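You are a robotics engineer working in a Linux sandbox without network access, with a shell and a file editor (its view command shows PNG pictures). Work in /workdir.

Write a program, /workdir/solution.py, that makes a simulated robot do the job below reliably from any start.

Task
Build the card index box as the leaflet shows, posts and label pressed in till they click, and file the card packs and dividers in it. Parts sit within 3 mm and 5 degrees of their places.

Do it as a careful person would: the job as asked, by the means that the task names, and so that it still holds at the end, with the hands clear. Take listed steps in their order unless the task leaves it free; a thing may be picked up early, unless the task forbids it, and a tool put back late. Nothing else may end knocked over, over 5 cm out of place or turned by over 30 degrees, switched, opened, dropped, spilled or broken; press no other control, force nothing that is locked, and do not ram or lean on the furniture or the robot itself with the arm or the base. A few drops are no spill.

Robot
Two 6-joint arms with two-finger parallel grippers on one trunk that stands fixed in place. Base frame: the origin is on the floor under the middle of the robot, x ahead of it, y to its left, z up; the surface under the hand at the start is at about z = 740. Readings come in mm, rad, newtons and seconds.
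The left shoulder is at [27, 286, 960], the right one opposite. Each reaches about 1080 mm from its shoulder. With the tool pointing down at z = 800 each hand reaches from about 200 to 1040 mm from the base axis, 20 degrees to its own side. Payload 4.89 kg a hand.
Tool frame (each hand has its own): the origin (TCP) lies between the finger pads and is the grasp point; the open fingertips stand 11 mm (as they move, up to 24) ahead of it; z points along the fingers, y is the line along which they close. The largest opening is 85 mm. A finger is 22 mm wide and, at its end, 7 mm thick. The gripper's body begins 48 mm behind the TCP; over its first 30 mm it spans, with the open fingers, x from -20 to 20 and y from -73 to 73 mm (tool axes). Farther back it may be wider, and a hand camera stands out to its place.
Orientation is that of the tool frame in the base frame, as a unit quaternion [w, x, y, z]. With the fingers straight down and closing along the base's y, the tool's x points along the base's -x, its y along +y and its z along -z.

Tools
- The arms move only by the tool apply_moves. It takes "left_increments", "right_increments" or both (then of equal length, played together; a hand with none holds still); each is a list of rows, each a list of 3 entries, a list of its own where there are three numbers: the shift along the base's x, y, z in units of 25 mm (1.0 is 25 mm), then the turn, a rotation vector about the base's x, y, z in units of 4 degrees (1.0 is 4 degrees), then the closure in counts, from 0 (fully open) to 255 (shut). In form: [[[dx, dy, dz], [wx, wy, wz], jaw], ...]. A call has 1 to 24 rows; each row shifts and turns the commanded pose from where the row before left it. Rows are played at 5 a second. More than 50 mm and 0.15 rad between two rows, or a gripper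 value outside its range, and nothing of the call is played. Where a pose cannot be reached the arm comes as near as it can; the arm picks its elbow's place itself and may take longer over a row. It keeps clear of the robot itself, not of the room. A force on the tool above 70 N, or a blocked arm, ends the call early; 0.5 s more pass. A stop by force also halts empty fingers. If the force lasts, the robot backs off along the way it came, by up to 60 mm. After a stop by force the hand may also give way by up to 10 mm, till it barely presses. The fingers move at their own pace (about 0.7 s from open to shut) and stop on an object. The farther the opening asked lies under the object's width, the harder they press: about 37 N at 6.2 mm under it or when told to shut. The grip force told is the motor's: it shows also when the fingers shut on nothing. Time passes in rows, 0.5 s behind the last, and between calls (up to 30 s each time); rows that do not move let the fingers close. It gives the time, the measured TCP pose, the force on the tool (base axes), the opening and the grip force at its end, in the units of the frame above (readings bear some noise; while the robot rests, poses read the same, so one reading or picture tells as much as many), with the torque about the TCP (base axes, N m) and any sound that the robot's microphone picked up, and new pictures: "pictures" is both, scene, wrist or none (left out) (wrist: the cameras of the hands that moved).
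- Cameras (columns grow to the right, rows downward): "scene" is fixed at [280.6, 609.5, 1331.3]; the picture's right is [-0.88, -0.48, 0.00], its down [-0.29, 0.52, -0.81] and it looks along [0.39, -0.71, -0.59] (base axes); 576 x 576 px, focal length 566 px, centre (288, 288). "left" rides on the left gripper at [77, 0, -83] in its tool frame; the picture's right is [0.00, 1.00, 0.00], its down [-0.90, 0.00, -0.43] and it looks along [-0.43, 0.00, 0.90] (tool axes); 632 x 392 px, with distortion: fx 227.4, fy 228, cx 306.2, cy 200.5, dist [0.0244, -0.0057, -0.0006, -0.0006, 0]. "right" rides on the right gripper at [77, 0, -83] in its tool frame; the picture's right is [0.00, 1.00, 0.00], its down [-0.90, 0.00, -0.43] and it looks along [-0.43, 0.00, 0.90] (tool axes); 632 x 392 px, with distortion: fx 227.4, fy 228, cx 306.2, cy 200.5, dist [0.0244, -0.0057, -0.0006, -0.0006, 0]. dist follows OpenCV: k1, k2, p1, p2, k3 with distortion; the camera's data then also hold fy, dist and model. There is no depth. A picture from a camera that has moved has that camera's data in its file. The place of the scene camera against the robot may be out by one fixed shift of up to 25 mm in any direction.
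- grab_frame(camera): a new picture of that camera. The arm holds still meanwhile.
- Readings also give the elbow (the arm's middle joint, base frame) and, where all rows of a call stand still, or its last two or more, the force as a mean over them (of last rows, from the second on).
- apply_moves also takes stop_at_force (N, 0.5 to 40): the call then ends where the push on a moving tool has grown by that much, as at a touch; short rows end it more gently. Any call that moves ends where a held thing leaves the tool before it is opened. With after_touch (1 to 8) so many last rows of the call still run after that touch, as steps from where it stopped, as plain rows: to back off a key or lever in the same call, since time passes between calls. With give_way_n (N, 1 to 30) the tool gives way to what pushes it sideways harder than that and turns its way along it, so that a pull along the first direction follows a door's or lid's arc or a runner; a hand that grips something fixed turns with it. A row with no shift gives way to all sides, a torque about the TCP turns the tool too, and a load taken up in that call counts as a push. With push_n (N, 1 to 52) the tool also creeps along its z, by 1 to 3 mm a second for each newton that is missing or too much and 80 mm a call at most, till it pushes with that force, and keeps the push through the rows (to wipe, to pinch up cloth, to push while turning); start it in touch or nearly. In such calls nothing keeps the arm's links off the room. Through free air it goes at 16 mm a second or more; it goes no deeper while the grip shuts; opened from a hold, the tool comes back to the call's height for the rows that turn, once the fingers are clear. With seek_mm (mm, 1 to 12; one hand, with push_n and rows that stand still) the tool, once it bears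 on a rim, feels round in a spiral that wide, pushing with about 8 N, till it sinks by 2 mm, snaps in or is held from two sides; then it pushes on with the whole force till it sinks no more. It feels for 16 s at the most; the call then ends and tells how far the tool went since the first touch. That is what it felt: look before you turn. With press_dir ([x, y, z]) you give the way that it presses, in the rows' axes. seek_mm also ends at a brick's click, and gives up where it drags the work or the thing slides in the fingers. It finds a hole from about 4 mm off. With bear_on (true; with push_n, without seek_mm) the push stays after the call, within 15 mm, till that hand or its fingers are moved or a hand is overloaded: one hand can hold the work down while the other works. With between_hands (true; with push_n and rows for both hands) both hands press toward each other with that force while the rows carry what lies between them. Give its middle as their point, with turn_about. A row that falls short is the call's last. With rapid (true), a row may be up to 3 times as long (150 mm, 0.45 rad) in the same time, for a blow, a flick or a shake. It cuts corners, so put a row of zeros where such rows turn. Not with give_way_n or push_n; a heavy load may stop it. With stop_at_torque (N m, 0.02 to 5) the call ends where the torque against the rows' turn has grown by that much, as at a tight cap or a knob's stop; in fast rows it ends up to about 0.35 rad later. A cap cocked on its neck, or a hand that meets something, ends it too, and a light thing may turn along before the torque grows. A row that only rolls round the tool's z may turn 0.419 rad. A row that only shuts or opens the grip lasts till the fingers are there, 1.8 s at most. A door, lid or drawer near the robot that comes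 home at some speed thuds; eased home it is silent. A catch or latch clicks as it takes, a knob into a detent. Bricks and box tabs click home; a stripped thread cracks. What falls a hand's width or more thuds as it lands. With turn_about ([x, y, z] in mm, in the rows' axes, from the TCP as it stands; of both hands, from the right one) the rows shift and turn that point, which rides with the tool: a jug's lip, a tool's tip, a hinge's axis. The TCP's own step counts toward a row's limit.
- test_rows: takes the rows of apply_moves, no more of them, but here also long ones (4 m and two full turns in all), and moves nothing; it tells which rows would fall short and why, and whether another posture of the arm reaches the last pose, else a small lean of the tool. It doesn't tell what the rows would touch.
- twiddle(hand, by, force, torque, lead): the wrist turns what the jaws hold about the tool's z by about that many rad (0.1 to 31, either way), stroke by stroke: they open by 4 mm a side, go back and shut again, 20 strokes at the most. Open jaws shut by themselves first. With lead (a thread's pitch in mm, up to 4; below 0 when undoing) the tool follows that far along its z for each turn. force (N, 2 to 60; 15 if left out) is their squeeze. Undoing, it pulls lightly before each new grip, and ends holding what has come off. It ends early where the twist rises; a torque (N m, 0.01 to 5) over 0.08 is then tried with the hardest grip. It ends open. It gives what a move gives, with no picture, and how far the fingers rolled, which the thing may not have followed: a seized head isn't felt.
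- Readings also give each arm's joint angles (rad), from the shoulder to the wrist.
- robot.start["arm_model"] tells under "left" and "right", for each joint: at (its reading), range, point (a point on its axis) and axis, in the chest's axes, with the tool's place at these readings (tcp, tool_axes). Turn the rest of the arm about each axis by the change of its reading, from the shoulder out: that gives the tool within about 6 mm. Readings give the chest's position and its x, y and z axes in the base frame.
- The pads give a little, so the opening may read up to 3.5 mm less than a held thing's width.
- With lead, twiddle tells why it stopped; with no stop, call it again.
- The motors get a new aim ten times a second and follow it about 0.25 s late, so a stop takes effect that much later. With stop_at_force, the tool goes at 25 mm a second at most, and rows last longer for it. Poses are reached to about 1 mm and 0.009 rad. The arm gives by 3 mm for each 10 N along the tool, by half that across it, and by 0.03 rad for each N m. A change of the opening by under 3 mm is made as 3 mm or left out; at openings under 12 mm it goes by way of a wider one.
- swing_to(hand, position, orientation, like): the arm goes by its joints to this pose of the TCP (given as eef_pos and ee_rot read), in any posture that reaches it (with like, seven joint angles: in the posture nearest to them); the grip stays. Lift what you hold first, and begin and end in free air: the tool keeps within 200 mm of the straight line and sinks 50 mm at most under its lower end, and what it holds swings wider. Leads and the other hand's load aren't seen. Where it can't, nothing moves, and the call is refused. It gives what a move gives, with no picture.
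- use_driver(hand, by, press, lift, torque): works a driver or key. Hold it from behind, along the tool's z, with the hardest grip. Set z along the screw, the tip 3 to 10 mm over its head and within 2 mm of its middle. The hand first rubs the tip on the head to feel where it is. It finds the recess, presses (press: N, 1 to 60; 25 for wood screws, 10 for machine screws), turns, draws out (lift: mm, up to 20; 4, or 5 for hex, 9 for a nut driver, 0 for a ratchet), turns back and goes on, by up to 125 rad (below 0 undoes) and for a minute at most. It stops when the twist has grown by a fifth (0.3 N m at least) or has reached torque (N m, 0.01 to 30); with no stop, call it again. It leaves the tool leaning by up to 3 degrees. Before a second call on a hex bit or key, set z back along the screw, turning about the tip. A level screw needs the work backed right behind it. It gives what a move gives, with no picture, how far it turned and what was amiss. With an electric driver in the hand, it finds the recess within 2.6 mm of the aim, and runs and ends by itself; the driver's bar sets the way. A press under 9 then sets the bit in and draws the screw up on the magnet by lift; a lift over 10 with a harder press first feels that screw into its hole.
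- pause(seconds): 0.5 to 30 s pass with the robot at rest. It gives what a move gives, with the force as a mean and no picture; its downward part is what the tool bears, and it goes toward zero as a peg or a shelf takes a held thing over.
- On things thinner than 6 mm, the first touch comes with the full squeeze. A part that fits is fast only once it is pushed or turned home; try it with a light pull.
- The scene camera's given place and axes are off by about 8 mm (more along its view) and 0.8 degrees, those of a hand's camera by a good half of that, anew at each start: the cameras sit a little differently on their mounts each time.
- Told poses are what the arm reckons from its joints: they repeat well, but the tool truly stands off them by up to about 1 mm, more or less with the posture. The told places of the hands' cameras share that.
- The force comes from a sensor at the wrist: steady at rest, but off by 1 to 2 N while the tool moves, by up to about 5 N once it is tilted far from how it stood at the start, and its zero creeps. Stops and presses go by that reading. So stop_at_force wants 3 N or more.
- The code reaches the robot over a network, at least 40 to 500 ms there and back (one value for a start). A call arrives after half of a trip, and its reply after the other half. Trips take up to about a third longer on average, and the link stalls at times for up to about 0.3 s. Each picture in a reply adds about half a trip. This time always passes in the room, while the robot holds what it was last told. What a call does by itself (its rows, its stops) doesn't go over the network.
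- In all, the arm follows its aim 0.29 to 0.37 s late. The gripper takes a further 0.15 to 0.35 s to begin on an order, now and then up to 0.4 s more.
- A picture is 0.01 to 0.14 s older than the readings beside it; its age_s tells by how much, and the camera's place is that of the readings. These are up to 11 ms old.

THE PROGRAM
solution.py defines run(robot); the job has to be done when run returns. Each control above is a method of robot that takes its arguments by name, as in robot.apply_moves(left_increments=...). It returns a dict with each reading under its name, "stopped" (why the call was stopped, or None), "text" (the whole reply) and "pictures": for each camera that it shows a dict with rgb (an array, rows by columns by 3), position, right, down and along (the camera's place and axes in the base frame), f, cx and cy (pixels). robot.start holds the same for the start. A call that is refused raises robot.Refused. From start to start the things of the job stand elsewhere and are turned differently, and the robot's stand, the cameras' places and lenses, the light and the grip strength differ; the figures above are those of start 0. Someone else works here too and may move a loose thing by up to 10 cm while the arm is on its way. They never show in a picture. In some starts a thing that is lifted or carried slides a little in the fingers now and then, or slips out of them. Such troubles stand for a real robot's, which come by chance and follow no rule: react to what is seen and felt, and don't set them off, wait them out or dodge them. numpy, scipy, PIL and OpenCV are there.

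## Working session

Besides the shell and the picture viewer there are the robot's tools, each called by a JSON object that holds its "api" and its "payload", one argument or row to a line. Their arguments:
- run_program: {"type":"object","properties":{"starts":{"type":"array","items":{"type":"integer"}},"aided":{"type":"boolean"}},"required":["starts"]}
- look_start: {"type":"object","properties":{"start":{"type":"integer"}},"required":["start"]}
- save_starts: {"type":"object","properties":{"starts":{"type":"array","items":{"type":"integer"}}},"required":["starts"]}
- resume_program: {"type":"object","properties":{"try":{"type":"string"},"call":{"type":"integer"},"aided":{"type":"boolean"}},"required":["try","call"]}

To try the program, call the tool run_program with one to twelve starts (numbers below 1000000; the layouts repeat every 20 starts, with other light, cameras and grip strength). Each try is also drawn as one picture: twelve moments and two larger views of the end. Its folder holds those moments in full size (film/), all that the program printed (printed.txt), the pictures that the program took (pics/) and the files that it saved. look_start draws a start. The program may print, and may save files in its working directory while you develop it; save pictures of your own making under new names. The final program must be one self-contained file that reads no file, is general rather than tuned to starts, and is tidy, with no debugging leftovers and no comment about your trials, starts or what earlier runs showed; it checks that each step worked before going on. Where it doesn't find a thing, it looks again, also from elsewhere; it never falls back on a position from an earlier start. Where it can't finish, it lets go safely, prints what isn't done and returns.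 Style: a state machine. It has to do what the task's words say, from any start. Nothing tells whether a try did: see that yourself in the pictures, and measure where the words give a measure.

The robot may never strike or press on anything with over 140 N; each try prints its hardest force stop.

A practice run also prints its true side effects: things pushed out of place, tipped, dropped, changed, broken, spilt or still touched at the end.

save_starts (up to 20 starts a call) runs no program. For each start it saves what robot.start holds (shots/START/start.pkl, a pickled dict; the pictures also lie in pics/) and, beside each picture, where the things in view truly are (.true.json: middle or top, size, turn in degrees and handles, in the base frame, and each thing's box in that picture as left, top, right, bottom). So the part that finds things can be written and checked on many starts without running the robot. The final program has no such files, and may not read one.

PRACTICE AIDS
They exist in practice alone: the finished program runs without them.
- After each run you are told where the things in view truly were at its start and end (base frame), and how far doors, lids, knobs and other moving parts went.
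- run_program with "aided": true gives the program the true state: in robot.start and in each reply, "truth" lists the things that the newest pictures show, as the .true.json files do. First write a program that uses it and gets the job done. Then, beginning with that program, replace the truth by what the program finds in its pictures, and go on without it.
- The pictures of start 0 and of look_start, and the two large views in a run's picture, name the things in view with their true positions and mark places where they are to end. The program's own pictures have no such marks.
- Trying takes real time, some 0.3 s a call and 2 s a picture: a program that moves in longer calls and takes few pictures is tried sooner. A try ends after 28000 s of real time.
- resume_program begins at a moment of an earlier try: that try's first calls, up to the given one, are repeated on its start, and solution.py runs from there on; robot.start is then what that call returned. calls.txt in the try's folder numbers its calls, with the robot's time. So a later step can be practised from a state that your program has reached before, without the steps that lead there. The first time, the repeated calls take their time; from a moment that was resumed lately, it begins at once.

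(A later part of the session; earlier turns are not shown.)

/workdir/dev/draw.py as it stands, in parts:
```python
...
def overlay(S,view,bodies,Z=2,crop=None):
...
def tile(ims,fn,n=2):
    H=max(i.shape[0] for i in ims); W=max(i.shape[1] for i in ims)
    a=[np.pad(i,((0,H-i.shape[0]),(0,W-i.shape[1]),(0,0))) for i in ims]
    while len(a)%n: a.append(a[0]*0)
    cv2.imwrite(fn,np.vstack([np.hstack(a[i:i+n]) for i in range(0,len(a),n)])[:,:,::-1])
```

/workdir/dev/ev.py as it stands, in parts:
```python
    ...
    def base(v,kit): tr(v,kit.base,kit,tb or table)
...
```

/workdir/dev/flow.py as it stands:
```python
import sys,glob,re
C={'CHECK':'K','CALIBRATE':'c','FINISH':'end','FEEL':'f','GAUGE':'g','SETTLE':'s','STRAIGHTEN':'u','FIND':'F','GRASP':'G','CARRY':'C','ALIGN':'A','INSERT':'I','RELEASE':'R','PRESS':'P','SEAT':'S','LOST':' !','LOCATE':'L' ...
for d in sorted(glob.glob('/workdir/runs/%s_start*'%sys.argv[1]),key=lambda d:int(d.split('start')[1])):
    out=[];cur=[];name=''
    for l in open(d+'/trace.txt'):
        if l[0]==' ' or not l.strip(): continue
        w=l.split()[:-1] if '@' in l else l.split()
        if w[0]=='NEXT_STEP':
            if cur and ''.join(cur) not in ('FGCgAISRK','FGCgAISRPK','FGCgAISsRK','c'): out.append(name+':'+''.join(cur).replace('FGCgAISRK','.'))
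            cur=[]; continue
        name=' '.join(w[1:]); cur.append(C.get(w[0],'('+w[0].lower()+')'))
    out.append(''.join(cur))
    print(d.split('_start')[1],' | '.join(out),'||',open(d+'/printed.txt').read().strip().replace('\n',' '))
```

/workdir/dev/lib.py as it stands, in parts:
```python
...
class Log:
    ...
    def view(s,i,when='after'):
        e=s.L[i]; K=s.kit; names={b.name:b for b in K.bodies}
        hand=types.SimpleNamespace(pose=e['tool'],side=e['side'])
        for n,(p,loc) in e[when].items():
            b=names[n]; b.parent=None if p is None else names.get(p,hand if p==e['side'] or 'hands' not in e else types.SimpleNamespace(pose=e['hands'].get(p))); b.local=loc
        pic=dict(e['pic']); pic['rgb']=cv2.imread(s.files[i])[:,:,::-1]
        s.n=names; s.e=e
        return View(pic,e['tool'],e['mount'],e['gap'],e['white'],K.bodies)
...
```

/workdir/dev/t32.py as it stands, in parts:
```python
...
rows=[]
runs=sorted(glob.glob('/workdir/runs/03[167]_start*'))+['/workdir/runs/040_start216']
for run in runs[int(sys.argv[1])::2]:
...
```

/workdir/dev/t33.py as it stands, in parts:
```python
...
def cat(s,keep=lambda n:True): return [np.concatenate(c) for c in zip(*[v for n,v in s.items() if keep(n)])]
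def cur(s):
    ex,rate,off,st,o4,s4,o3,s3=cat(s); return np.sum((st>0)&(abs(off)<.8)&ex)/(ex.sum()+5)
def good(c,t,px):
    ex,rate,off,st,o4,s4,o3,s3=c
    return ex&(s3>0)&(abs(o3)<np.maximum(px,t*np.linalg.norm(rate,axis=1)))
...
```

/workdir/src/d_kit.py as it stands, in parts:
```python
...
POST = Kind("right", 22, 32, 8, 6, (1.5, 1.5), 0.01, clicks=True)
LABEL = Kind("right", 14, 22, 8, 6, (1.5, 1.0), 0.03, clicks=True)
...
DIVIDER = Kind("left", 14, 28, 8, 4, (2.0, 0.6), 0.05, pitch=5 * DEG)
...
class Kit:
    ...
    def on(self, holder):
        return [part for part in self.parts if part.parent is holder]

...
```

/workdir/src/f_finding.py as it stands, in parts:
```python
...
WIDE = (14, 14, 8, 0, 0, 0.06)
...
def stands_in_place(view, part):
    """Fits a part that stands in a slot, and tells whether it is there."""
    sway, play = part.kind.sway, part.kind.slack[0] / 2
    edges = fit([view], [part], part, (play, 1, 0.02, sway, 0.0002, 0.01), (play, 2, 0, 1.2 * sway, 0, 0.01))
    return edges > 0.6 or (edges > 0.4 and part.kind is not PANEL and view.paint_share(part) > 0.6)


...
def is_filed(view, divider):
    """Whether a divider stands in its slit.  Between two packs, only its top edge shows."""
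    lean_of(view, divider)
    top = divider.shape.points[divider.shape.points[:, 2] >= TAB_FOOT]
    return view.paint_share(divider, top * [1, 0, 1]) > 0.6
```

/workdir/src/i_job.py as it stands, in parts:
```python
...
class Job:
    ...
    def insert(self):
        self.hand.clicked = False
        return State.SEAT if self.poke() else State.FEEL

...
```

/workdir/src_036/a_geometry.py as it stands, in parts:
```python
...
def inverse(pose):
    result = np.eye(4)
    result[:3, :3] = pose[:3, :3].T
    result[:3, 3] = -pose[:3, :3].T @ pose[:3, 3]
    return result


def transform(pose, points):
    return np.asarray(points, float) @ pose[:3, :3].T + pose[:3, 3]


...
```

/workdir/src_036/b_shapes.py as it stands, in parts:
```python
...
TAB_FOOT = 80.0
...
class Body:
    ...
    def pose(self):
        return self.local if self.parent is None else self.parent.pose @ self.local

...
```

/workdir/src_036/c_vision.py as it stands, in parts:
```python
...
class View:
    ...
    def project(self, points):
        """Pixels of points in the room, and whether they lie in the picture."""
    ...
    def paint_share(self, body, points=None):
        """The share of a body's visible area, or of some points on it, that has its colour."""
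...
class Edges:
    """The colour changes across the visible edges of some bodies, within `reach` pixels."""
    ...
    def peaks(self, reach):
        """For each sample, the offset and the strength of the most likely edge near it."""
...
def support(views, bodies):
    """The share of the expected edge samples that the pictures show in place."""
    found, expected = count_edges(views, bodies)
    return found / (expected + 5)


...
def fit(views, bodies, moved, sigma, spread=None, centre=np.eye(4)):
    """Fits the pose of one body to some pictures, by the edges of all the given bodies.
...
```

View /workdir/pics/a.png

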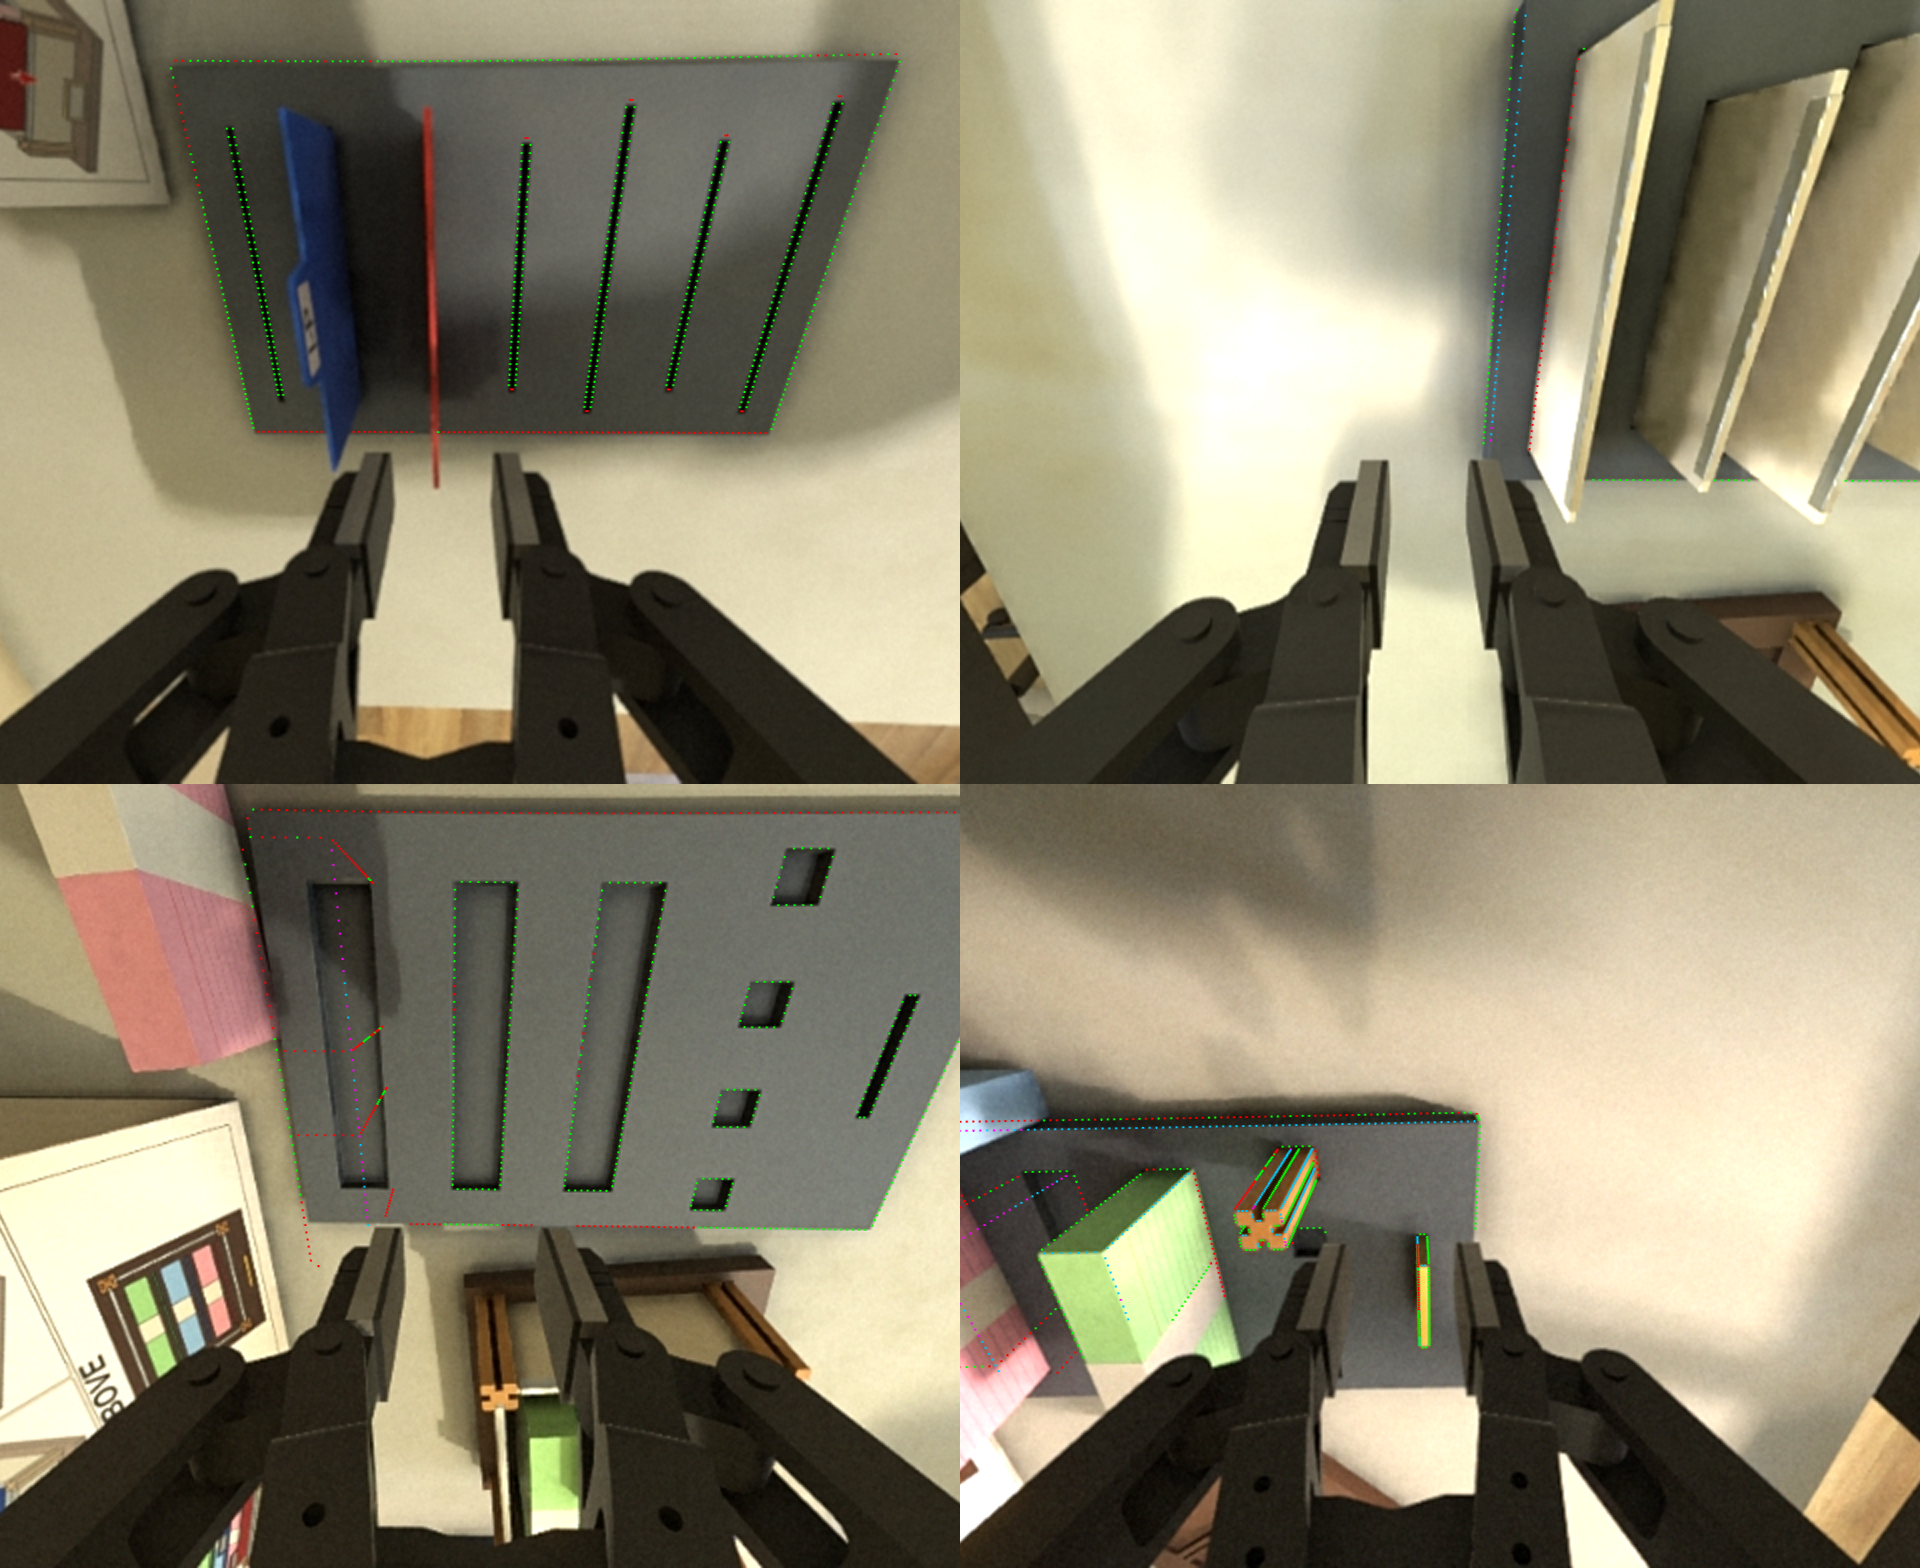

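```bash
cd /workdir/dev; cat > t34.py <<'E'
from lib import *
import collections
R=collections.defaultdict(list)
for run in sorted(glob.glob('/workdir/runs/03[67]_start*')):
    g=Log(run)
    if len(g.files)!=len(g.L): continue
    for i,e in enumerate(g.L):
        if e['state']!='find' or e['tool'][2,3]>1000: continue
        v=g.view(i); H=g.n[e['part']].rack
        E=Edges(v,[H],3); off,st=E.peaks(3); P=transform(inverse(H.pose),E.points); rate=E.rate@H.pose[:3,:3]
        top=H.shape.size[2]; res={}
        for ax,half in ((0,85),(1,145)):
            for sg in (-1,1):
                for z in (0,top):
                    m=(abs(P[:,ax]-sg*half)<.01)&(abs(P[:,2]-z)<.01)&(st>0.03)&E.expected&(abs(rate[:,ax])>.5)
                    if m.sum()>12: res[ax,sg,z]=np.median(off[m]/rate[m,ax])*sg; R[H.name,ax,sg,z].append(res[ax,sg,z])
for k,v in sorted(R.items()): print(k,len(v),np.percentile(v,[10,50,90]))
E
python3 t34.py
```

```text
('card rack', 0, -1, 0) 4 [-0.04  0.02  0.09]
('card rack', 0, -1, np.float64(14.0)) 57 [-0.69 -0.3   0.02]
('card rack', 0, 1, 0) 14 [0.14 0.47 0.82]
('card rack', 0, 1, np.float64(14.0)) 51 [-0.39  0.55  1.08]
('card rack', 1, -1, 0) 9 [-0.52 -0.3  -0.1 ]
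('card rack', 1, -1, np.float64(14.0)) 63 [-0.51 -0.19 -0.04]
('panel rack', 0, -1, np.float64(18.0)) 58 [-0.34 -0.06  0.05]
('panel rack', 0, 1, np.float64(18.0)) 63 [-0.54 -0.07  0.13]
('panel rack', 1, -1, 0) 9 [0.   0.02 0.06]
('panel rack', 1, -1, np.float64(18.0)) 55 [-0.49 -0.24 -0.09]
('panel rack', 1, 1, np.float64(18.0)) 20 [-0.28 -0.03  0.16]
```

```bash
cd /workdir/dev; sed -i '/^for holder in/,$d' t33.py; cat >> t33.py <<'E'
def wt(s,a):
    c=cat(s); g=good(c,1,.8); w=c[1][:,:2]**2; w/=w.sum(1,keepdims=True)+1e-9; w=(w+a)*c[0][:,None]
    return (g@w/(w.sum(0)+5)).min()
for holder in ('base','card rack','panel rack'):
    R=[r for r in rows if r['holder']==holder and cur(r['true'])>0.44 and r['run']!='031_start15']
    for a in (0,.1,.25,.5):
        f=lambda s:wt(s,a)
        t=np.sort([f(r['true']) for r in R]); fl=np.sort([f(s)-.05*near for r in R for near,err,s in r['false']])
        print(holder,'  %-6s true'%a,t[:8].round(2),' false >.4 .45 .5 .55 .6:',[round(float(np.mean(fl>x)),3) for x in (.4,.45,.5,.55,.6)])
E
python3 t33.py
```

```text
base   0      true [0.56 0.56 0.56 0.58 0.59 0.59 0.63 0.63]  false >.4 .45 .5 .55 .6: [0.132, 0.064, 0.031, 0.015, 0.007]
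base   0.1    true [0.63 0.66 0.66 0.66 0.68 0.68 0.68 0.69]  false >.4 .45 .5 .55 .6: [0.18, 0.089, 0.044, 0.02, 0.009]
base   0.25   true [0.67 0.68 0.69 0.7  0.7  0.71 0.71 0.71]  false >.4 .45 .5 .55 .6: [0.226, 0.122, 0.067, 0.031, 0.013]
base   0.5    true [0.69 0.69 0.7  0.71 0.71 0.72 0.72 0.72]  false >.4 .45 .5 .55 .6: [0.265, 0.158, 0.087, 0.048, 0.024]
card rack   0      true [0.52 0.52 0.59 0.6  0.65 0.68 0.7  0.71]  false >.4 .45 .5 .55 .6: [0.047, 0.029, 0.018, 0.01, 0.003]
card rack   0.1    true [0.56 0.56 0.61 0.62 0.66 0.69 0.71 0.73]  false >.4 .45 .5 .55 .6: [0.057, 0.031, 0.018, 0.01, 0.003]
card rack   0.25   true [0.6  0.6  0.63 0.64 0.67 0.7  0.73 0.73]  false >.4 .45 .5 .55 .6: [0.07, 0.034, 0.018, 0.01, 0.008]
card rack   0.5    true [0.63 0.64 0.65 0.66 0.68 0.7  0.73 0.74]  false >.4 .45 .5 .55 .6: [0.089, 0.036, 0.021, 0.01, 0.01]
panel rack   0      true [0.46 0.5  0.51 0.51 0.52 0.52 0.53 0.53]  false >.4 .45 .5 .55 .6: [0.059, 0.051, 0.023, 0.0, 0.0]
panel rack   0.1    true [0.53 0.53 0.54 0.54 0.55 0.56 0.56 0.57]  false >.4 .45 .5 .55 .6: [0.074, 0.059, 0.025, 0.006, 0.0]
panel rack   0.25   true [0.55 0.55 0.56 0.58 0.59 0.59 0.6  0.6 ]  false >.4 .45 .5 .55 .6: [0.153, 0.099, 0.048, 0.011, 0.0]
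panel rack   0.5    true [0.57 0.57 0.58 0.62 0.62 0.63 0.63 0.64]  false >.4 .45 .5 .55 .6: [0.221, 0.167, 0.108, 0.04, 0.006]
```

```bash
cd /workdir/dev; python3 - <<'E'
import sys; sys.path.insert(0,'/workdir/dev')
from lib import *
g=Log('040_start216'); ims=[]
g.view(202); true=g.kit.base.local
for i in range(203,208):
    v=g.view(i); K=g.kit; K.base.local=true
    b=[K.base]+K.on(K.base); print(i,support([v],b),fit([v],b,K.base,(20,20,5,.01,.01,.2),WIDE),np.mean([v.paint_share(x) for x in b]))
    ims.append(np.ascontiguousarray(overlay(S,v,b,2,[160,0,490,300])))
tile(ims,'/workdir/pics/a.png',3)
E
grep -h 'present' /workdir/runs/03[1-7]*/trace.txt /workdir/runs/02[4-7]*/trace.txt | awk '{n=NF; k=""; for(i=2;i<=n-3;i++)k=k" "$i; print $(n-1),$n,$(n-2),k}' | sort -n | head -40
grep -c 'fit base 1[3-6] ' /workdir/runs/0[23]*/trace.txt | grep -v ':0'
```

```text
203 0.521689497716895 0.7308584686774942 0.6765565710277249
204 0.6102564102564103 0.8149659863945579 0.411167229577863
205 0.4401294498381877 0.6892744479495269 0.3830582373092494
206 0.6606060606060606 0.7557160048134778 0.5033665648959654
207 0.7163781624500666 0.7928047968021319 0.6385916158384247
0.22 0.76 False  pink pack find
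0.23 0.76 False  pink pack find
0.25 0.00 False  post 4 find
0.26 0.00 False  post 4 find
0.26 0.92 False  green divider check
0.28 0.00 False  pink pack find
0.30 0.44 False  blue pack find
0.36 0.00 False  pink pack find
0.37 0.25 False  blue pack find
0.43 1.00 True  blue divider check
0.47 0.13 False  blue pack find
0.49 0.88 True  green divider check
0.51 0.69 True  pink pack check
0.51 0.81 True  blue divider check
0.51 0.91 True  red divider check
0.54 0.27 False  label holder find
0.55 0.00 False  green divider check
0.61 0.31 True  label holder find
0.62 0.31 True  label holder find
0.62 0.39 True  label holder find
0.63 1.00 True  post 3 check
0.63 1.00 True  post 3 check
0.63 1.00 True  post 3 check
0.65 0.25 True  label holder find
0.65 0.25 True  label holder find
0.65 1.00 True  post 1 check
0.66 0.24 True  label holder find
0.66 0.31 True  label holder check
0.66 0.35 True  label holder find
0.66 1.00 True  post 1 find
0.66 1.00 True  post 1 find
0.68 0.27 True  label holder check
0.68 0.27 True  label holder find
0.68 0.35 True  label holder check
0.68 1.00 True  post 1 check
0.69 1.00 True  post 1 check
0.69 1.00 True  post 2 check
0.69 1.00 True  post 3 check
0.70 0.24 True  label holder find
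0.70 0.35 True  label holder check
/workdir/runs/036_start15/trace.txt:24
```

View /workdir/pics/a.png

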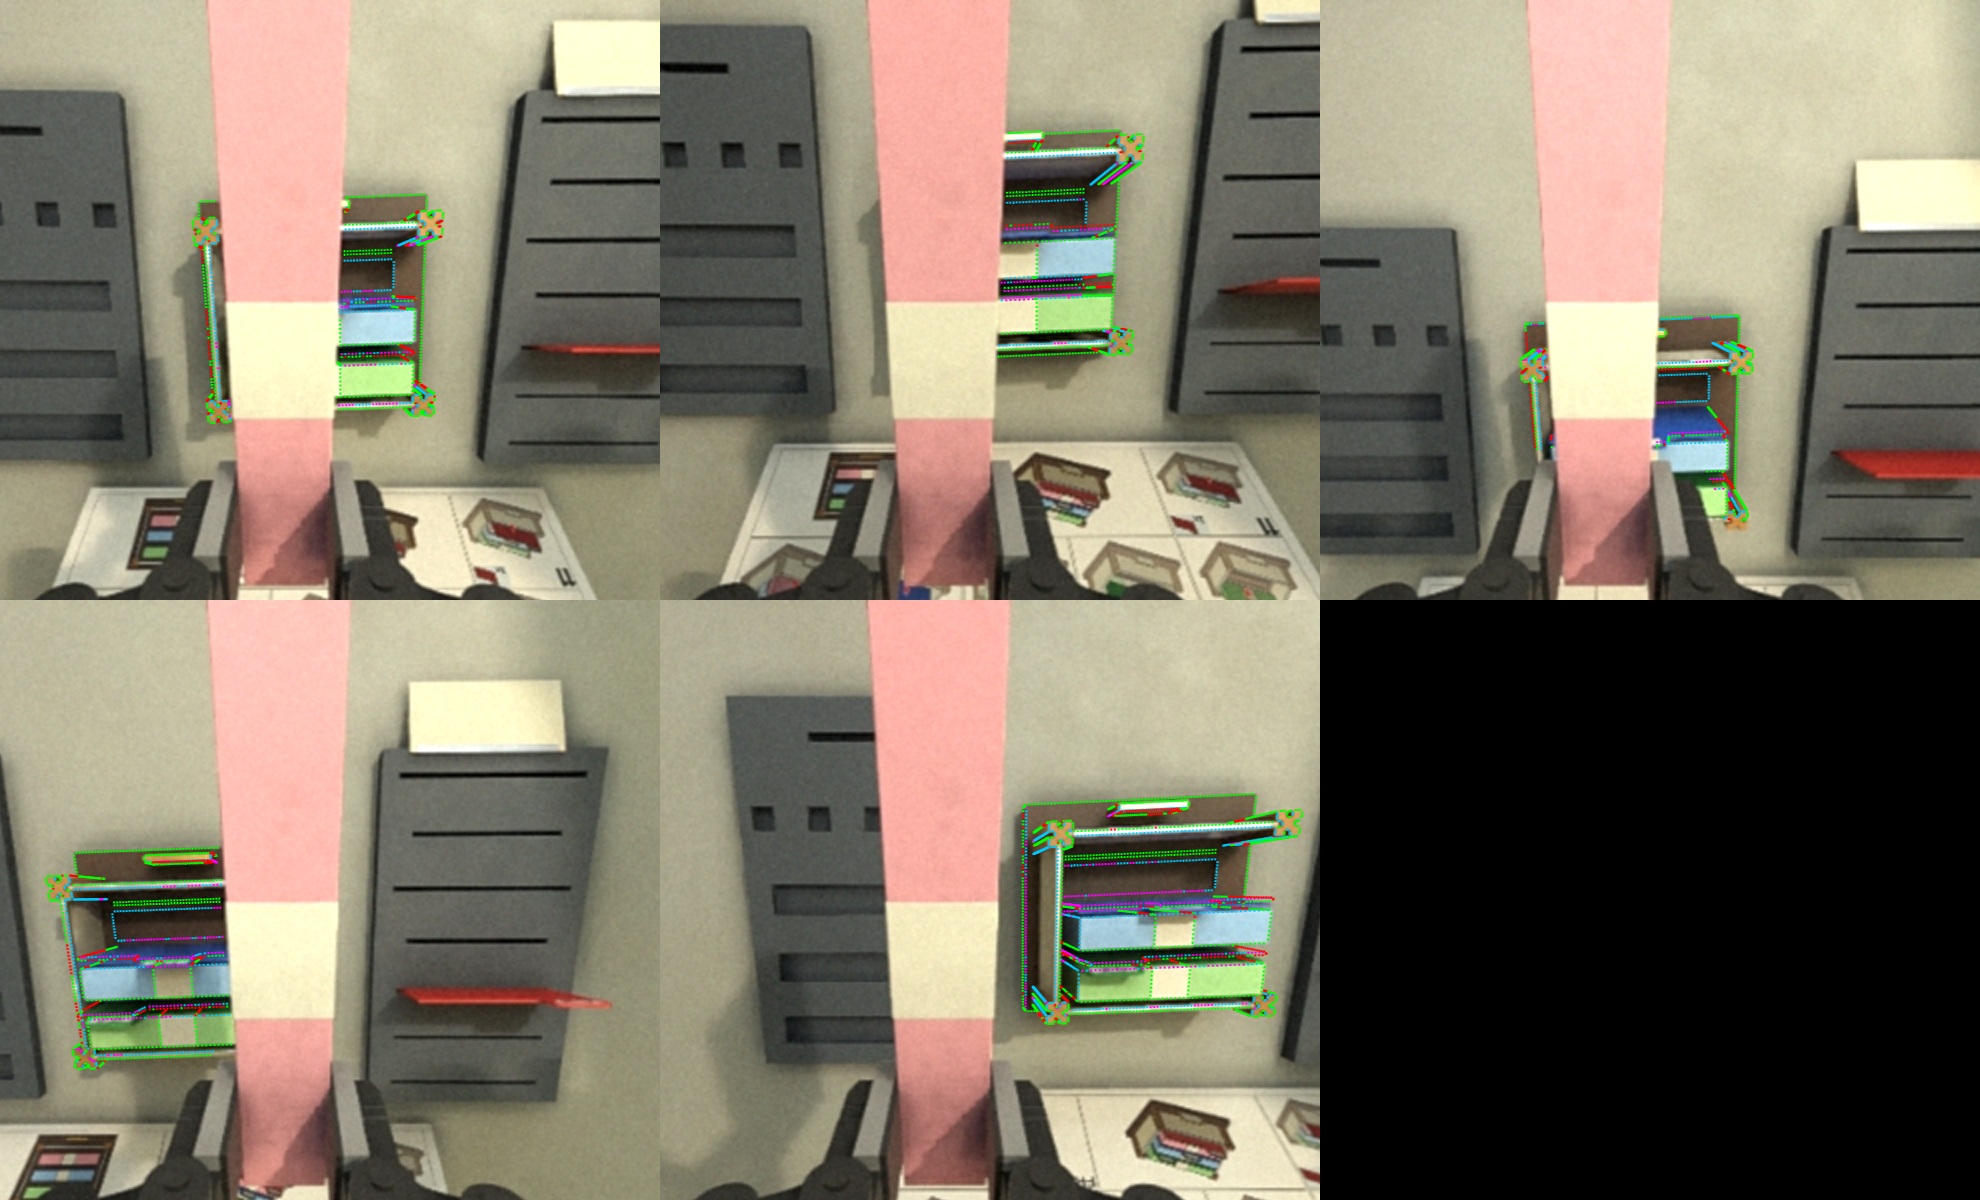

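```bash
cd /workdir/dev; grep 'present label' /workdir/runs/0[23]*/trace.txt | awk '$(NF-1)<0.67' | head -20; python3 - <<'E'
import sys; sys.path.insert(0,'/workdir/dev')
from lib import *
rows=[]
for run in sorted(glob.glob('/workdir/runs/03[167]_start*')+glob.glob('/workdir/runs/02[67]_start*')):
    g=Log(run)
    if len(g.files)!=len(g.L): continue
    for i,e in enumerate(g.L):
        if e['state'] in('find','check') and e['tool'][2,3]<1000 and ('label' in e['part'] or 'post' in e['part']):
            v=g.view(i); p=g.n[e['part']]
            if not p.known: continue
            px=v.project(transform(p.pose,[p.shape.middle]))[0][0].astype(int); x0=int(np.clip(px[0]-55,0,632-110)); y0=int(np.clip(px[1]-55,0,392-110))
            s=support([v],[p]); im=np.ascontiguousarray(overlay(S,v,[p],4,[x0,y0,x0+110,y0+110])); cv2.putText(im,'%s %d %s %.2f'%(run.split('/')[-1],i,e['state'],s),(5,20),0,.6,(255,255,0),2)
            rows.append((s,'label' in e['part'],im))
rows.sort(key=lambda r:r[0])
tile([r[2] for r in rows if r[1]][:8]+[r[2] for r in rows if not r[1]][:4],'/workdir/pics/a.png',4)
E
```

```text
/workdir/runs/024_start100/trace.txt:    present label holder check True 0.66 0.31
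/workdir/runs/025_start14/trace.txt:    present label holder find True 0.66 0.24
/workdir/runs/025_start2/trace.txt:    present label holder find True 0.66 0.35
/workdir/runs/026_start1/trace.txt:    present label holder find True 0.62 0.39
/workdir/runs/026_start9/trace.txt:    present label holder find True 0.61 0.31
/workdir/runs/027_start12/trace.txt:    present label holder find True 0.65 0.25
/workdir/runs/027_start18/trace.txt:    present label holder find False 0.54 0.27
/workdir/runs/027_start18/trace.txt:    present label holder find True 0.62 0.31
/workdir/runs/027_start4/trace.txt:    present label holder find True 0.65 0.25Traceback (most recent call last):
  File "<stdin>", line 5, in <module>
  File "/workdir/dev/lib.py", line 13, in __init__
    s.run=run if run.startswith('/') else '/workdir/runs/'+run; s.L=pickle.load(open(s.run+'/log.pkl','rb')); s.kit=Kit()
                                                                                ~~~~^^^^^^^^^^^^^^^^^^^^^^^
FileNotFoundError: [Errno 2] No such file or directory: '/workdir/runs/026_start3/log.pkl'
```

View /workdir/pics/a.png

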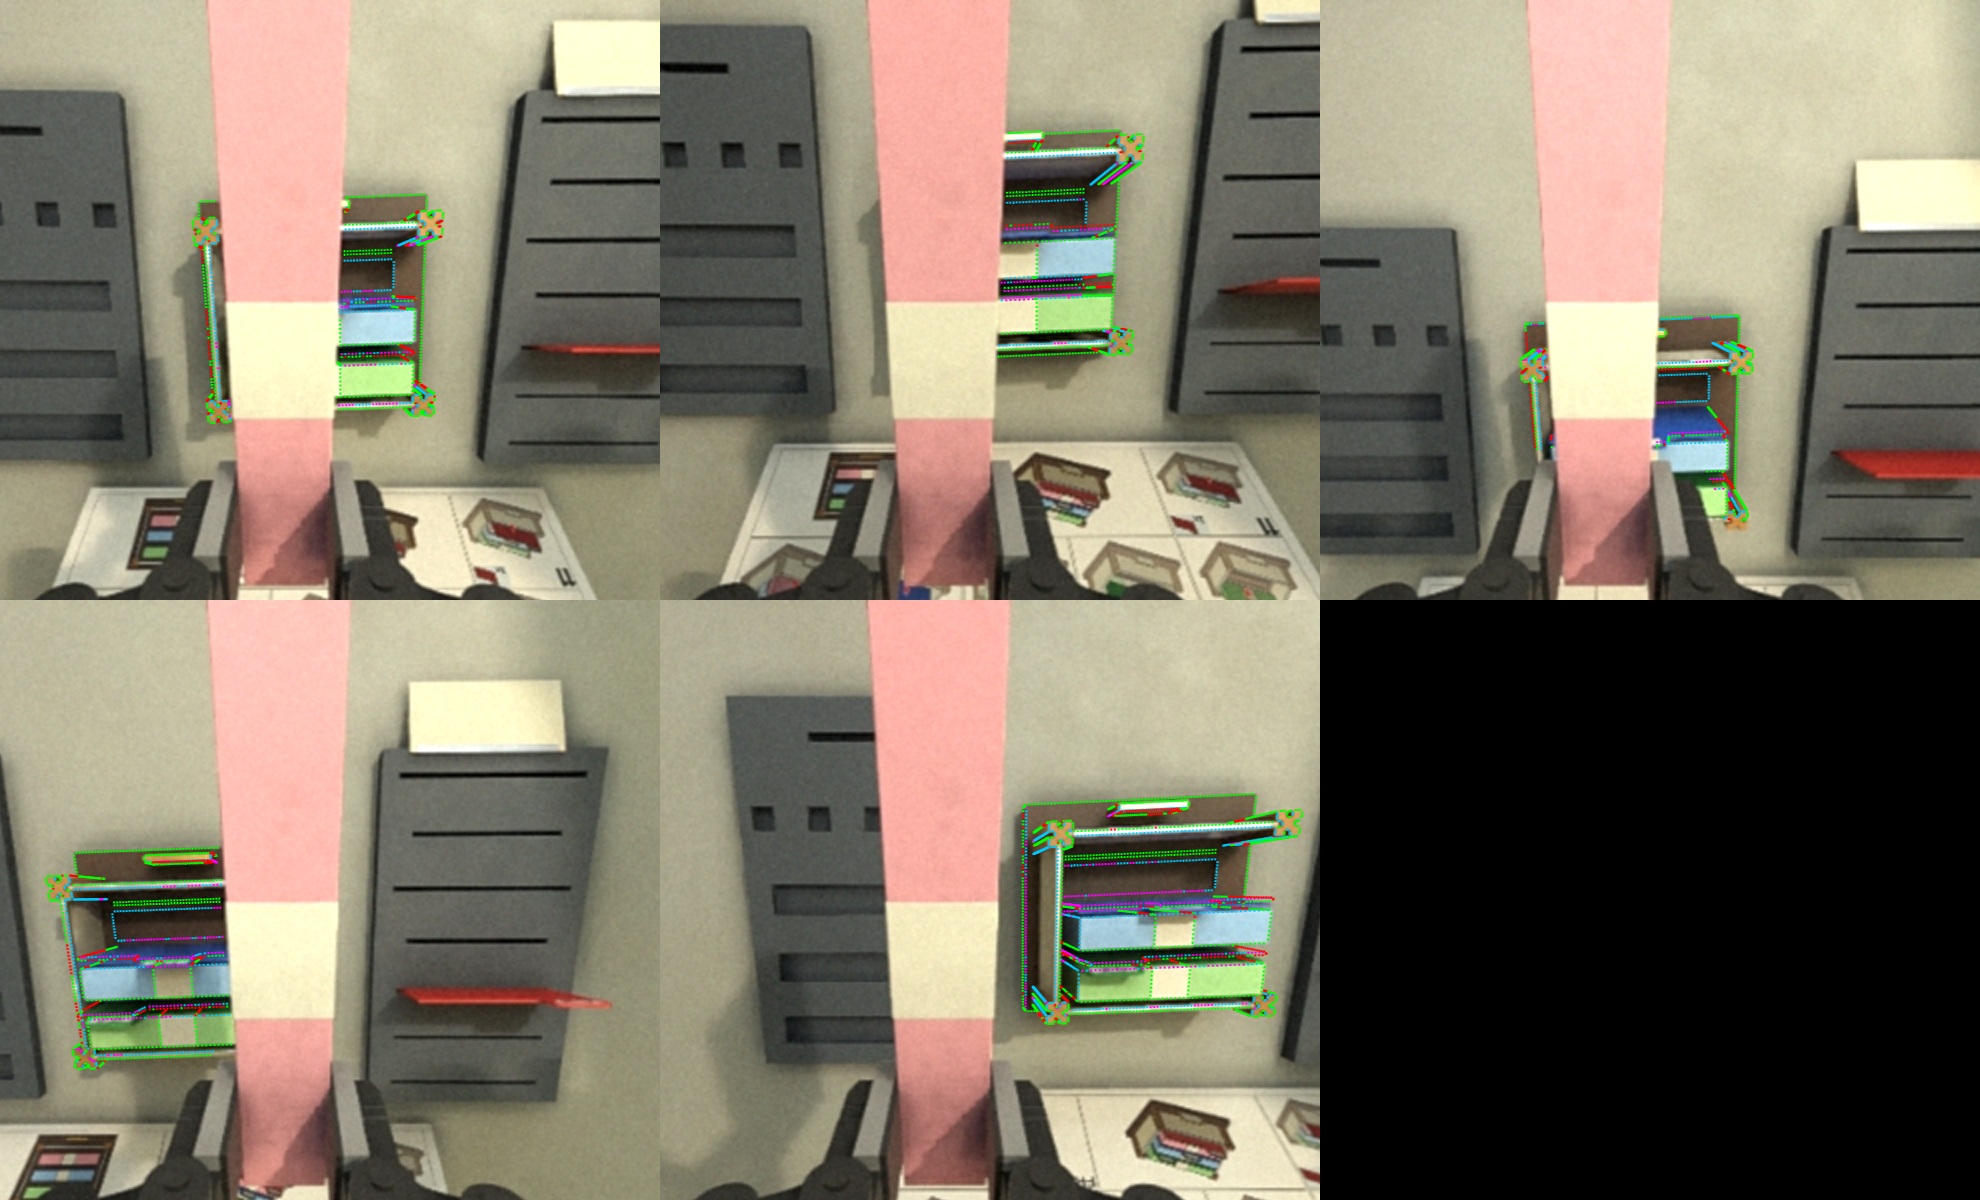

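```bash
cd /workdir/dev; cat > t35.py <<'E'
from lib import *
import os,collections
T=collections.defaultdict(list); F=collections.defaultdict(list); ims=[]
for run in sorted(glob.glob('/workdir/runs/03[167]_start*')+glob.glob('/workdir/runs/02[4-7]_start*')):
    if not os.path.exists(run+'/log.pkl'): continue
    g=Log(run)
    if len(g.files)!=len(g.L) or not g.L or 'state' not in g.L[0]: continue
    for i,e in enumerate(g.L):
        if e['state'] not in('find','check') or e['tool'][2,3]>1000: continue
        try: v=g.view(i)
        except KeyError: continue
        K=g.kit; p=g.n[e['part']]; kind=p.name.split()[-1] if p.kind not in (POST,) else 'post'
        if not p.known or p.parent not in K.holders: continue
        p.local=p.slot if e['state']=='find' else p.seat
        if e['state']=='check' and p.kind is DIVIDER:
            ok=is_filed(v,p); top=p.shape.points[p.shape.points[:,2]>=TAB_FOOT]; T[kind,'check'].append((v.paint_share(p,top*[1,0,1]),0,ok,run[-12:],i))
        else:
            ok=stands_in_place(v,p); s=support([v],[p]); T[kind,e['state']].append((s,v.paint_share(p),ok,run[-12:],i))
            if p.kind is LABEL:
                px=v.project(transform(p.pose,[p.shape.middle]))[0][0].astype(int); x0=int(np.clip(px[0]-55,0,632-110)); y0=int(np.clip(px[1]-55,0,392-110))
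                im=np.ascontiguousarray(overlay(S,v,[p],4,[x0,y0,x0+110,y0+110])); cv2.putText(im,'%s %d %s %.2f'%(run.split('/')[-1],i,e['state'],s),(5,20),0,.6,(255,255,0),2); ims.append((s,im))
        # absent: the next part in its seat, the previous one in its slot
        j=K.parts.index(p)+(1 if e['state']=='check' else -1)
        if 0<=j<len(K.parts):
            q=K.parts[j]
            if (e['state']=='check')==(q.parent is K.base): continue
            q.parent,q.local=(K.base,q.seat) if e['state']=='check' else (q.rack,q.slot)
            if not q.known or Edges(v,[q],1).expected.sum()<40: continue
            kq=q.name.split()[-1] if q.kind is not POST else 'post'
            if e['state']=='check' and q.kind is DIVIDER:
                ok=is_filed(v,q); top=q.shape.points[q.shape.points[:,2]>=TAB_FOOT]; F[kq,'check'].append((v.paint_share(q,top*[1,0,1]),0,ok))
            else:
                ok=stands_in_place(v,q); F[kq,e['state']].append((support([v],[q]),v.paint_share(q),ok))
for k in sorted(T):
    print(k,len(T[k]),' '.join('%.2f/%.2f%s(%s %d)'%(a,b,'' if c else '!',r,i) for a,b,c,r,i in sorted(T[k])[:6]))
    print('     absent',len(F[k]),' '.join('%.2f/%.2f%s'%(a,b,'!' if c else '') for a,b,c in sorted(F[k])[::-1][:8]))
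tile([im for s,im in sorted(ims,key=lambda r:r[0])[:8]],'/workdir/pics/a.png',4)
E
timeout 560 python3 t35.py
```

```text
('divider', 'check') 119 0.87/0.00(/036_start15 103) 0.87/0.00(/036_start15 110) 0.87/0.00(/031_start15 78) 0.87/0.00(037_start212 84) 0.90/0.00(s/036_start2 60) 0.90/0.00(037_start209 90)
     absent 48 0.79/0.00! 0.79/0.00! 0.79/0.00! 0.75/0.00! 0.74/0.00! 0.59/0.00 0.59/0.00 0.57/0.00
('divider', 'find') 56 0.71/1.00(024_start103 57) 0.84/1.00(/036_start15 62) 0.84/1.00(037_start207 69) 0.85/1.00(s/027_start4 71) 0.86/1.00(/031_start13 70) 0.86/1.00(s/027_start4 57)
     absent 0 
('holder', 'check') 23 0.79/0.27(s/027_start5 34) 0.82/0.20(037_start209 35) 0.82/0.24(031_start114 35) 0.82/0.27(024_start103 34) 0.83/0.25(037_start203 35) 0.83/0.24(/036_start13 35)
     absent 14 0.57/0.00 0.53/0.00 0.48/0.00 0.47/0.02 0.46/0.00 0.45/0.02 0.37/0.00 0.25/0.00
('holder', 'find') 29 0.78/0.10(/025_start14 37) 0.79/0.10(s/027_start5 31) 0.81/0.22(s/026_start9 31) 0.81/0.10(s/025_start0 37) 0.82/0.20(s/025_start7 37) 0.83/0.27(s/025_start2 31)
     absent 0 
('pack', 'check') 55 0.51/0.69(037_start200 86) 0.76/0.70(s/031_start2 74) 0.81/0.68(/036_start13 118) 0.81/0.69(/031_start15 65) 0.82/0.69(037_start203 81) 0.82/0.72(037_start200 110)
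     absent 54 0.75/0.00! 0.67/0.00! 0.64/0.00! 0.63/0.34! 0.60/0.30 0.59/0.00 0.59/0.33 0.59/0.00
('pack', 'find') 58 0.22/0.76!(s/027_start5 81) 0.23/0.76!(s/027_start5 75) 0.28/0.00!(/036_start13 92) 0.30/0.44!(024_start103 69) 0.36/0.00!(/031_start13 78) 0.37/0.25!(037_start216 63)
     absent 0 
('panel', 'check') 83 0.81/1.00(031_start114 58) 0.83/1.00(/031_start13 51) 0.85/0.08(s/027_start4 51) 0.88/0.08(037_start212 51) 0.88/0.16(s/027_start5 47) 0.88/0.30(024_start100 47)
     absent 40 0.81/0.58! 0.81/0.20! 0.80/0.62! 0.78/0.16! 0.76/0.11! 0.59/0.38 0.59/0.28 0.59/0.19
('panel', 'find') 93 0.85/0.04(024_start103 36) 0.86/0.00(037_start203 36) 0.88/0.13(024_start103 40) 0.88/0.26(024_start100 40) 0.89/0.02(037_start200 36) 0.89/0.02(s/026_start1 40)
     absent 64 0.73/0.00! 0.72/0.00! 0.71/0.02! 0.70/0.00! 0.70/0.00! 0.69/0.00! 0.69/0.00! 0.68/0.00!
('post', 'check') 103 0.63/1.00(037_start209 27) 0.63/1.00(/025_start14 29) 0.63/1.00(s/025_start7 29) 0.65/1.00(/025_start14 18) 0.68/1.00(s/027_start5 18) 0.69/1.00(/027_start12 22)
     absent 0 
('post', 'find') 118 0.25/0.00!(024_start114 41) 0.26/0.00!(024_start114 42) 0.66/1.00(s/025_start7 15) 0.66/1.00(s/027_start5 15) 0.72/1.00(s/027_start4 27) 0.72/1.00(/025_start14 15)
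     absent 44 0.40/0.00 0.35/0.00 0.33/0.00 0.33/0.00 0.30/0.00 0.29/0.00 0.29/0.00 0.28/0.00
```

```bash
cd /workdir; for r in 023 024 025 026 027 031 036 037; do python3 dev/flow.py $r 2>/dev/null | sed 's/||.*//' | sed "s/^/$r /" | cut -c1-330; done
```

```text
023 1 cFGCgAISR 
023 2 cFGCgAISR 
024 100 post 3:FGCgAIfSRPK | label holder:FGCgAIfSRK | left panel:FGCgAIfSRK | green divider:.uuu | blue pack:FGCgCgCgCgAISsRK | blue divider:FGCgAIfSRKu | pink pack:FGCgCgAISsRK | red divider:.uuuu | blue divider:(review)uu | red divider:(review)u | green divider:(review)u | (review)end 
024 103 post 2:FGCgAIfSRPK | post 4:FGCgAIfSRPK | label holder:FGCgAIfSRK | back panel:FGCgAIfSRK | green divider:.uuuuuuuu | blue pack:FFGCgAISsRK | blue divider:.uu | red divider:.uuuu | blue divider:(review)u | green divider:(review)u | (review)end 
024 107 post 2:FGCgAIfSRPK | post 4:FGCgAIfSRPK | front panel:FGCgAIfSRK | left panel:FGCgAIfSRK | green divider:FGCgAIfSRKuu | blue divider:.uu | red divider:.uuuuuu | blue divider:(review)u | green divider:(review)u | (review)end 
024 114 post 1:FGCgAIfSRPK | post 2:FGCgAIfCgAIfCgAIfCgAIfCgAIfCgAIfCgAIfSRPK | FGCg !LFLFL(give_up)end 
025 0 cFGCgAISRPKFGFGCgAIfSRPKFGFGend 
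025 2 cFGCgAISRPKFGFGCgAISRPKFGFGend 
025 7 cFGCgAISRPKFGFGCgAISRPKFGFGend 
025 13 cFGCFGFGCgAISRPKFGFGend 
025 14 cFGCgAISRPKFGFGCgAIfSRPKFGFGend 
026 1 cFGCgAIfSRPKFGCgAISRPKFGCgAIfSRPKFGCgAISRPKFGCgAISRPKFGCgAISRKFGFGFGend 
027 4 cFGCgAIfSRPKFGCgAISRPKFGCgAIfSRPKFGCgAISRPKFGCgAISRPKFGCgAISRKFGCgAIfSRKFGCgAISRKFGCgAISRKFGCgAIfSsRKFGFGFGCgAISRKFGFGend 
027 5 cFGCgAIfSRPKFGCgAISRPKFGCgAISRPKFGCgAIfSRPKFGCgAIfSRKFGCgAISRKFGCgAISRKFGCgAISRKFGCgAISRKFGCgAISsRKFGFGFGCgAISRKFLFLFGend 
027 12 cFGCgAIfSRPKFGCgAISRPKFGCgAISRPKFGCgAISRPKFGCgAISRPKFGCgAISRKFGCgAISRKFGCgAISRKFGCgAISRKFGCgAISsRKFGFGFGCgAISRKFGFGend 
027 18 cFGCgAIfSRPKFGCgAISRPKFGCgAISRPKFGCgAISRPKFLFGCgAISRPKFGCgAISRKFGCgAISRKFGCgAIfSRKFGCgAISRKFGCgAISsRKFGFGFGCgAISRKFGFGend 
031 2 post 2:FGCgAIfSRPK | back panel:FGC !Lpwy !Lp !LpwhCgAISRK | FGCgAIfCgAIfCgAIfCgAIfCgAIfCgAIfCgAIfCgAIfCgAIfCgAIfCgAIfCgAIfCgAIfCgAIf(give_up)end 
031 13 post 2:FGCgAIfSRPK | post 4:FGCgAIfSRK | green divider:.uuuu | blue divider:.uuuu | pink pack:FFGCgAISsRK | red divider:.uuuuuuuuuuuuuu | blue divider:(review)Ku | green divider:(review)K !LpwCgAISRK !Luuuuuuuuuuu | red divider:(review)Kuuuuu | pink pack:(review)K | blue divider:(review)Ku | blue pack:(review)K | green di
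031 15 post 1:FGC !LpwCgAIfSRPK | post 2:FGCgAIfSRK | back panel:FGCgAIfSRK | front panel:FGCgAIfSCgAIfSRK | left panel:FGCgAIfSRK | right panel:FGCgAIfSRK | green divider:FG !LpwCgACgAISRKuu | FGCg !L(give_up)end 
031 114 post 1:FGCgAIfSRPK | post 2:FGCgAIfSRPK | post 4:FGCgAIfSRPK | right panel:FG !LpwCgAISRK | green divider:.uuuuu | blue divider:.uuuuuuuuu | red divider:.uuu | blue divider:(review)Ku | green divider:(review)Ku | (review)end 
036 2 post 1:FGCgAIfSRPK | back panel:FGCgAIfSRK | front panel:FGCgAIfSRK | right panel:FGCgAIfSRK | green divider:.uuu | blue divider:.u | red divider:FGCgAwCgAISRKuKuKuKuu | blue divider:(review)Kuu | red divider:(review)KuKu | green divider:(review)Ku | (review)end 
036 13 green divider:.u | blue divider:FGC !Lpd !Lp !LpwhCgAISRKuu | pink pack:FFGCgAISsRK | red divider:.uu | blue divider:(review)Kuu | red divider:(review)Ku | blue pack:(review)K | green divider:(review)Kuu | red divider:(review)Ku | blue divider:(review)Ku | green pack:(review)K | (review)end 
036 15 post 2:FGCgAIfSRPK | back panel:FGCgAIfSRK | front panel:FGCgAIfSRK | left panel:FGC !LFGCgAIfSRK | right panel:FGCgAIfSRK | green divider:.uuu | blue divider:FGCgAIfSRKKuuu | red divider:FGCgAIfSRKu | blue divider:(review)Kuuuu | red divider:(review)Kuu | blue divider:(review)Ku | green divider:(review)Kuu | red divider:
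037 200 post 2:FGCgAIfSRPK | post 4:FGCgAIfSRPK | front panel:FGCgAIfSRK | green divider:.uuu | blue divider:.uu | pink pack:FGC !LpwCgAISsRK | red divider:.uuu | blue divider:(review)Kuuuuu | red divider:(review)Ku | blue pack:(review)K | green divider:(review)Kuu | red divider:(review)Ku | blue divider:(review)Ku | green pack:
037 203 post 4:FGCgAIfSRPK | green divider:.uu | blue pack:FFGCgAISsRK | blue divider:.uu | red divider:.uuuuuuu | blue divider:(review)Kuu | red divider:(review)Ku | green divider:(review)Kuu | red divider:(review)Ku | blue divider:(review)Kuu | red divider:(review)Ku | green divider:(review)Ku | (review)end 
037 207 post 1:FGCgAIfSRPK | post 4:FGCgAIfSRPK | back panel:FGCgAIfSRK | left panel:FGCgAIfSRK | green divider:FGCgAIfSRKuu | blue divider:.uu | red divider:.uu | blue divider:(review)Kuu | red divider:(review)Kuuu | blue divider:(review)Ku | green divider:(review)Kuu | red divider:(review)Ku | blue divider:(review)Ku | (review
037 209 post 3:FGCgAIfSRPK | right panel:FGCgAIfSRK | green divider:.uu | blue divider:.uu | red divider:.u | blue divider:(review)Ku | green divider:(review)Kuuu | red divider:(review)Kuuu | blue divider:(review)Ku | green divider:(review)Kuu | red divider:(review)Kuu | blue divider:(review)Ku | green divider:(review)Kuu | red 
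037 212 post 1:FGCgAIfSRPK | green divider:.uuuu | blue divider:.uu | red divider:.uu | blue divider:(review)Kuu | red divider:(review)Ku | green divider:(review)Kuu | red divider:(review)Ku | blue divider:(review)Ku | (review)end 
037 216 post 1:FGCgAIfSRPK | post 2:FGCgAIfSRPK | post 3:FGCgAIfSRPK | post 4:FGCgAIfSRPK | green divider:.uu | blue pack:FFGCgAISsRK | blue divider:.uu | red divider:.uu | blue divider:(review)Kuu | red divider:(review)Ku | green divider:(review)Kuu | red divider:(review)Ku | blue divider:(review)Ku | (review)end 
```

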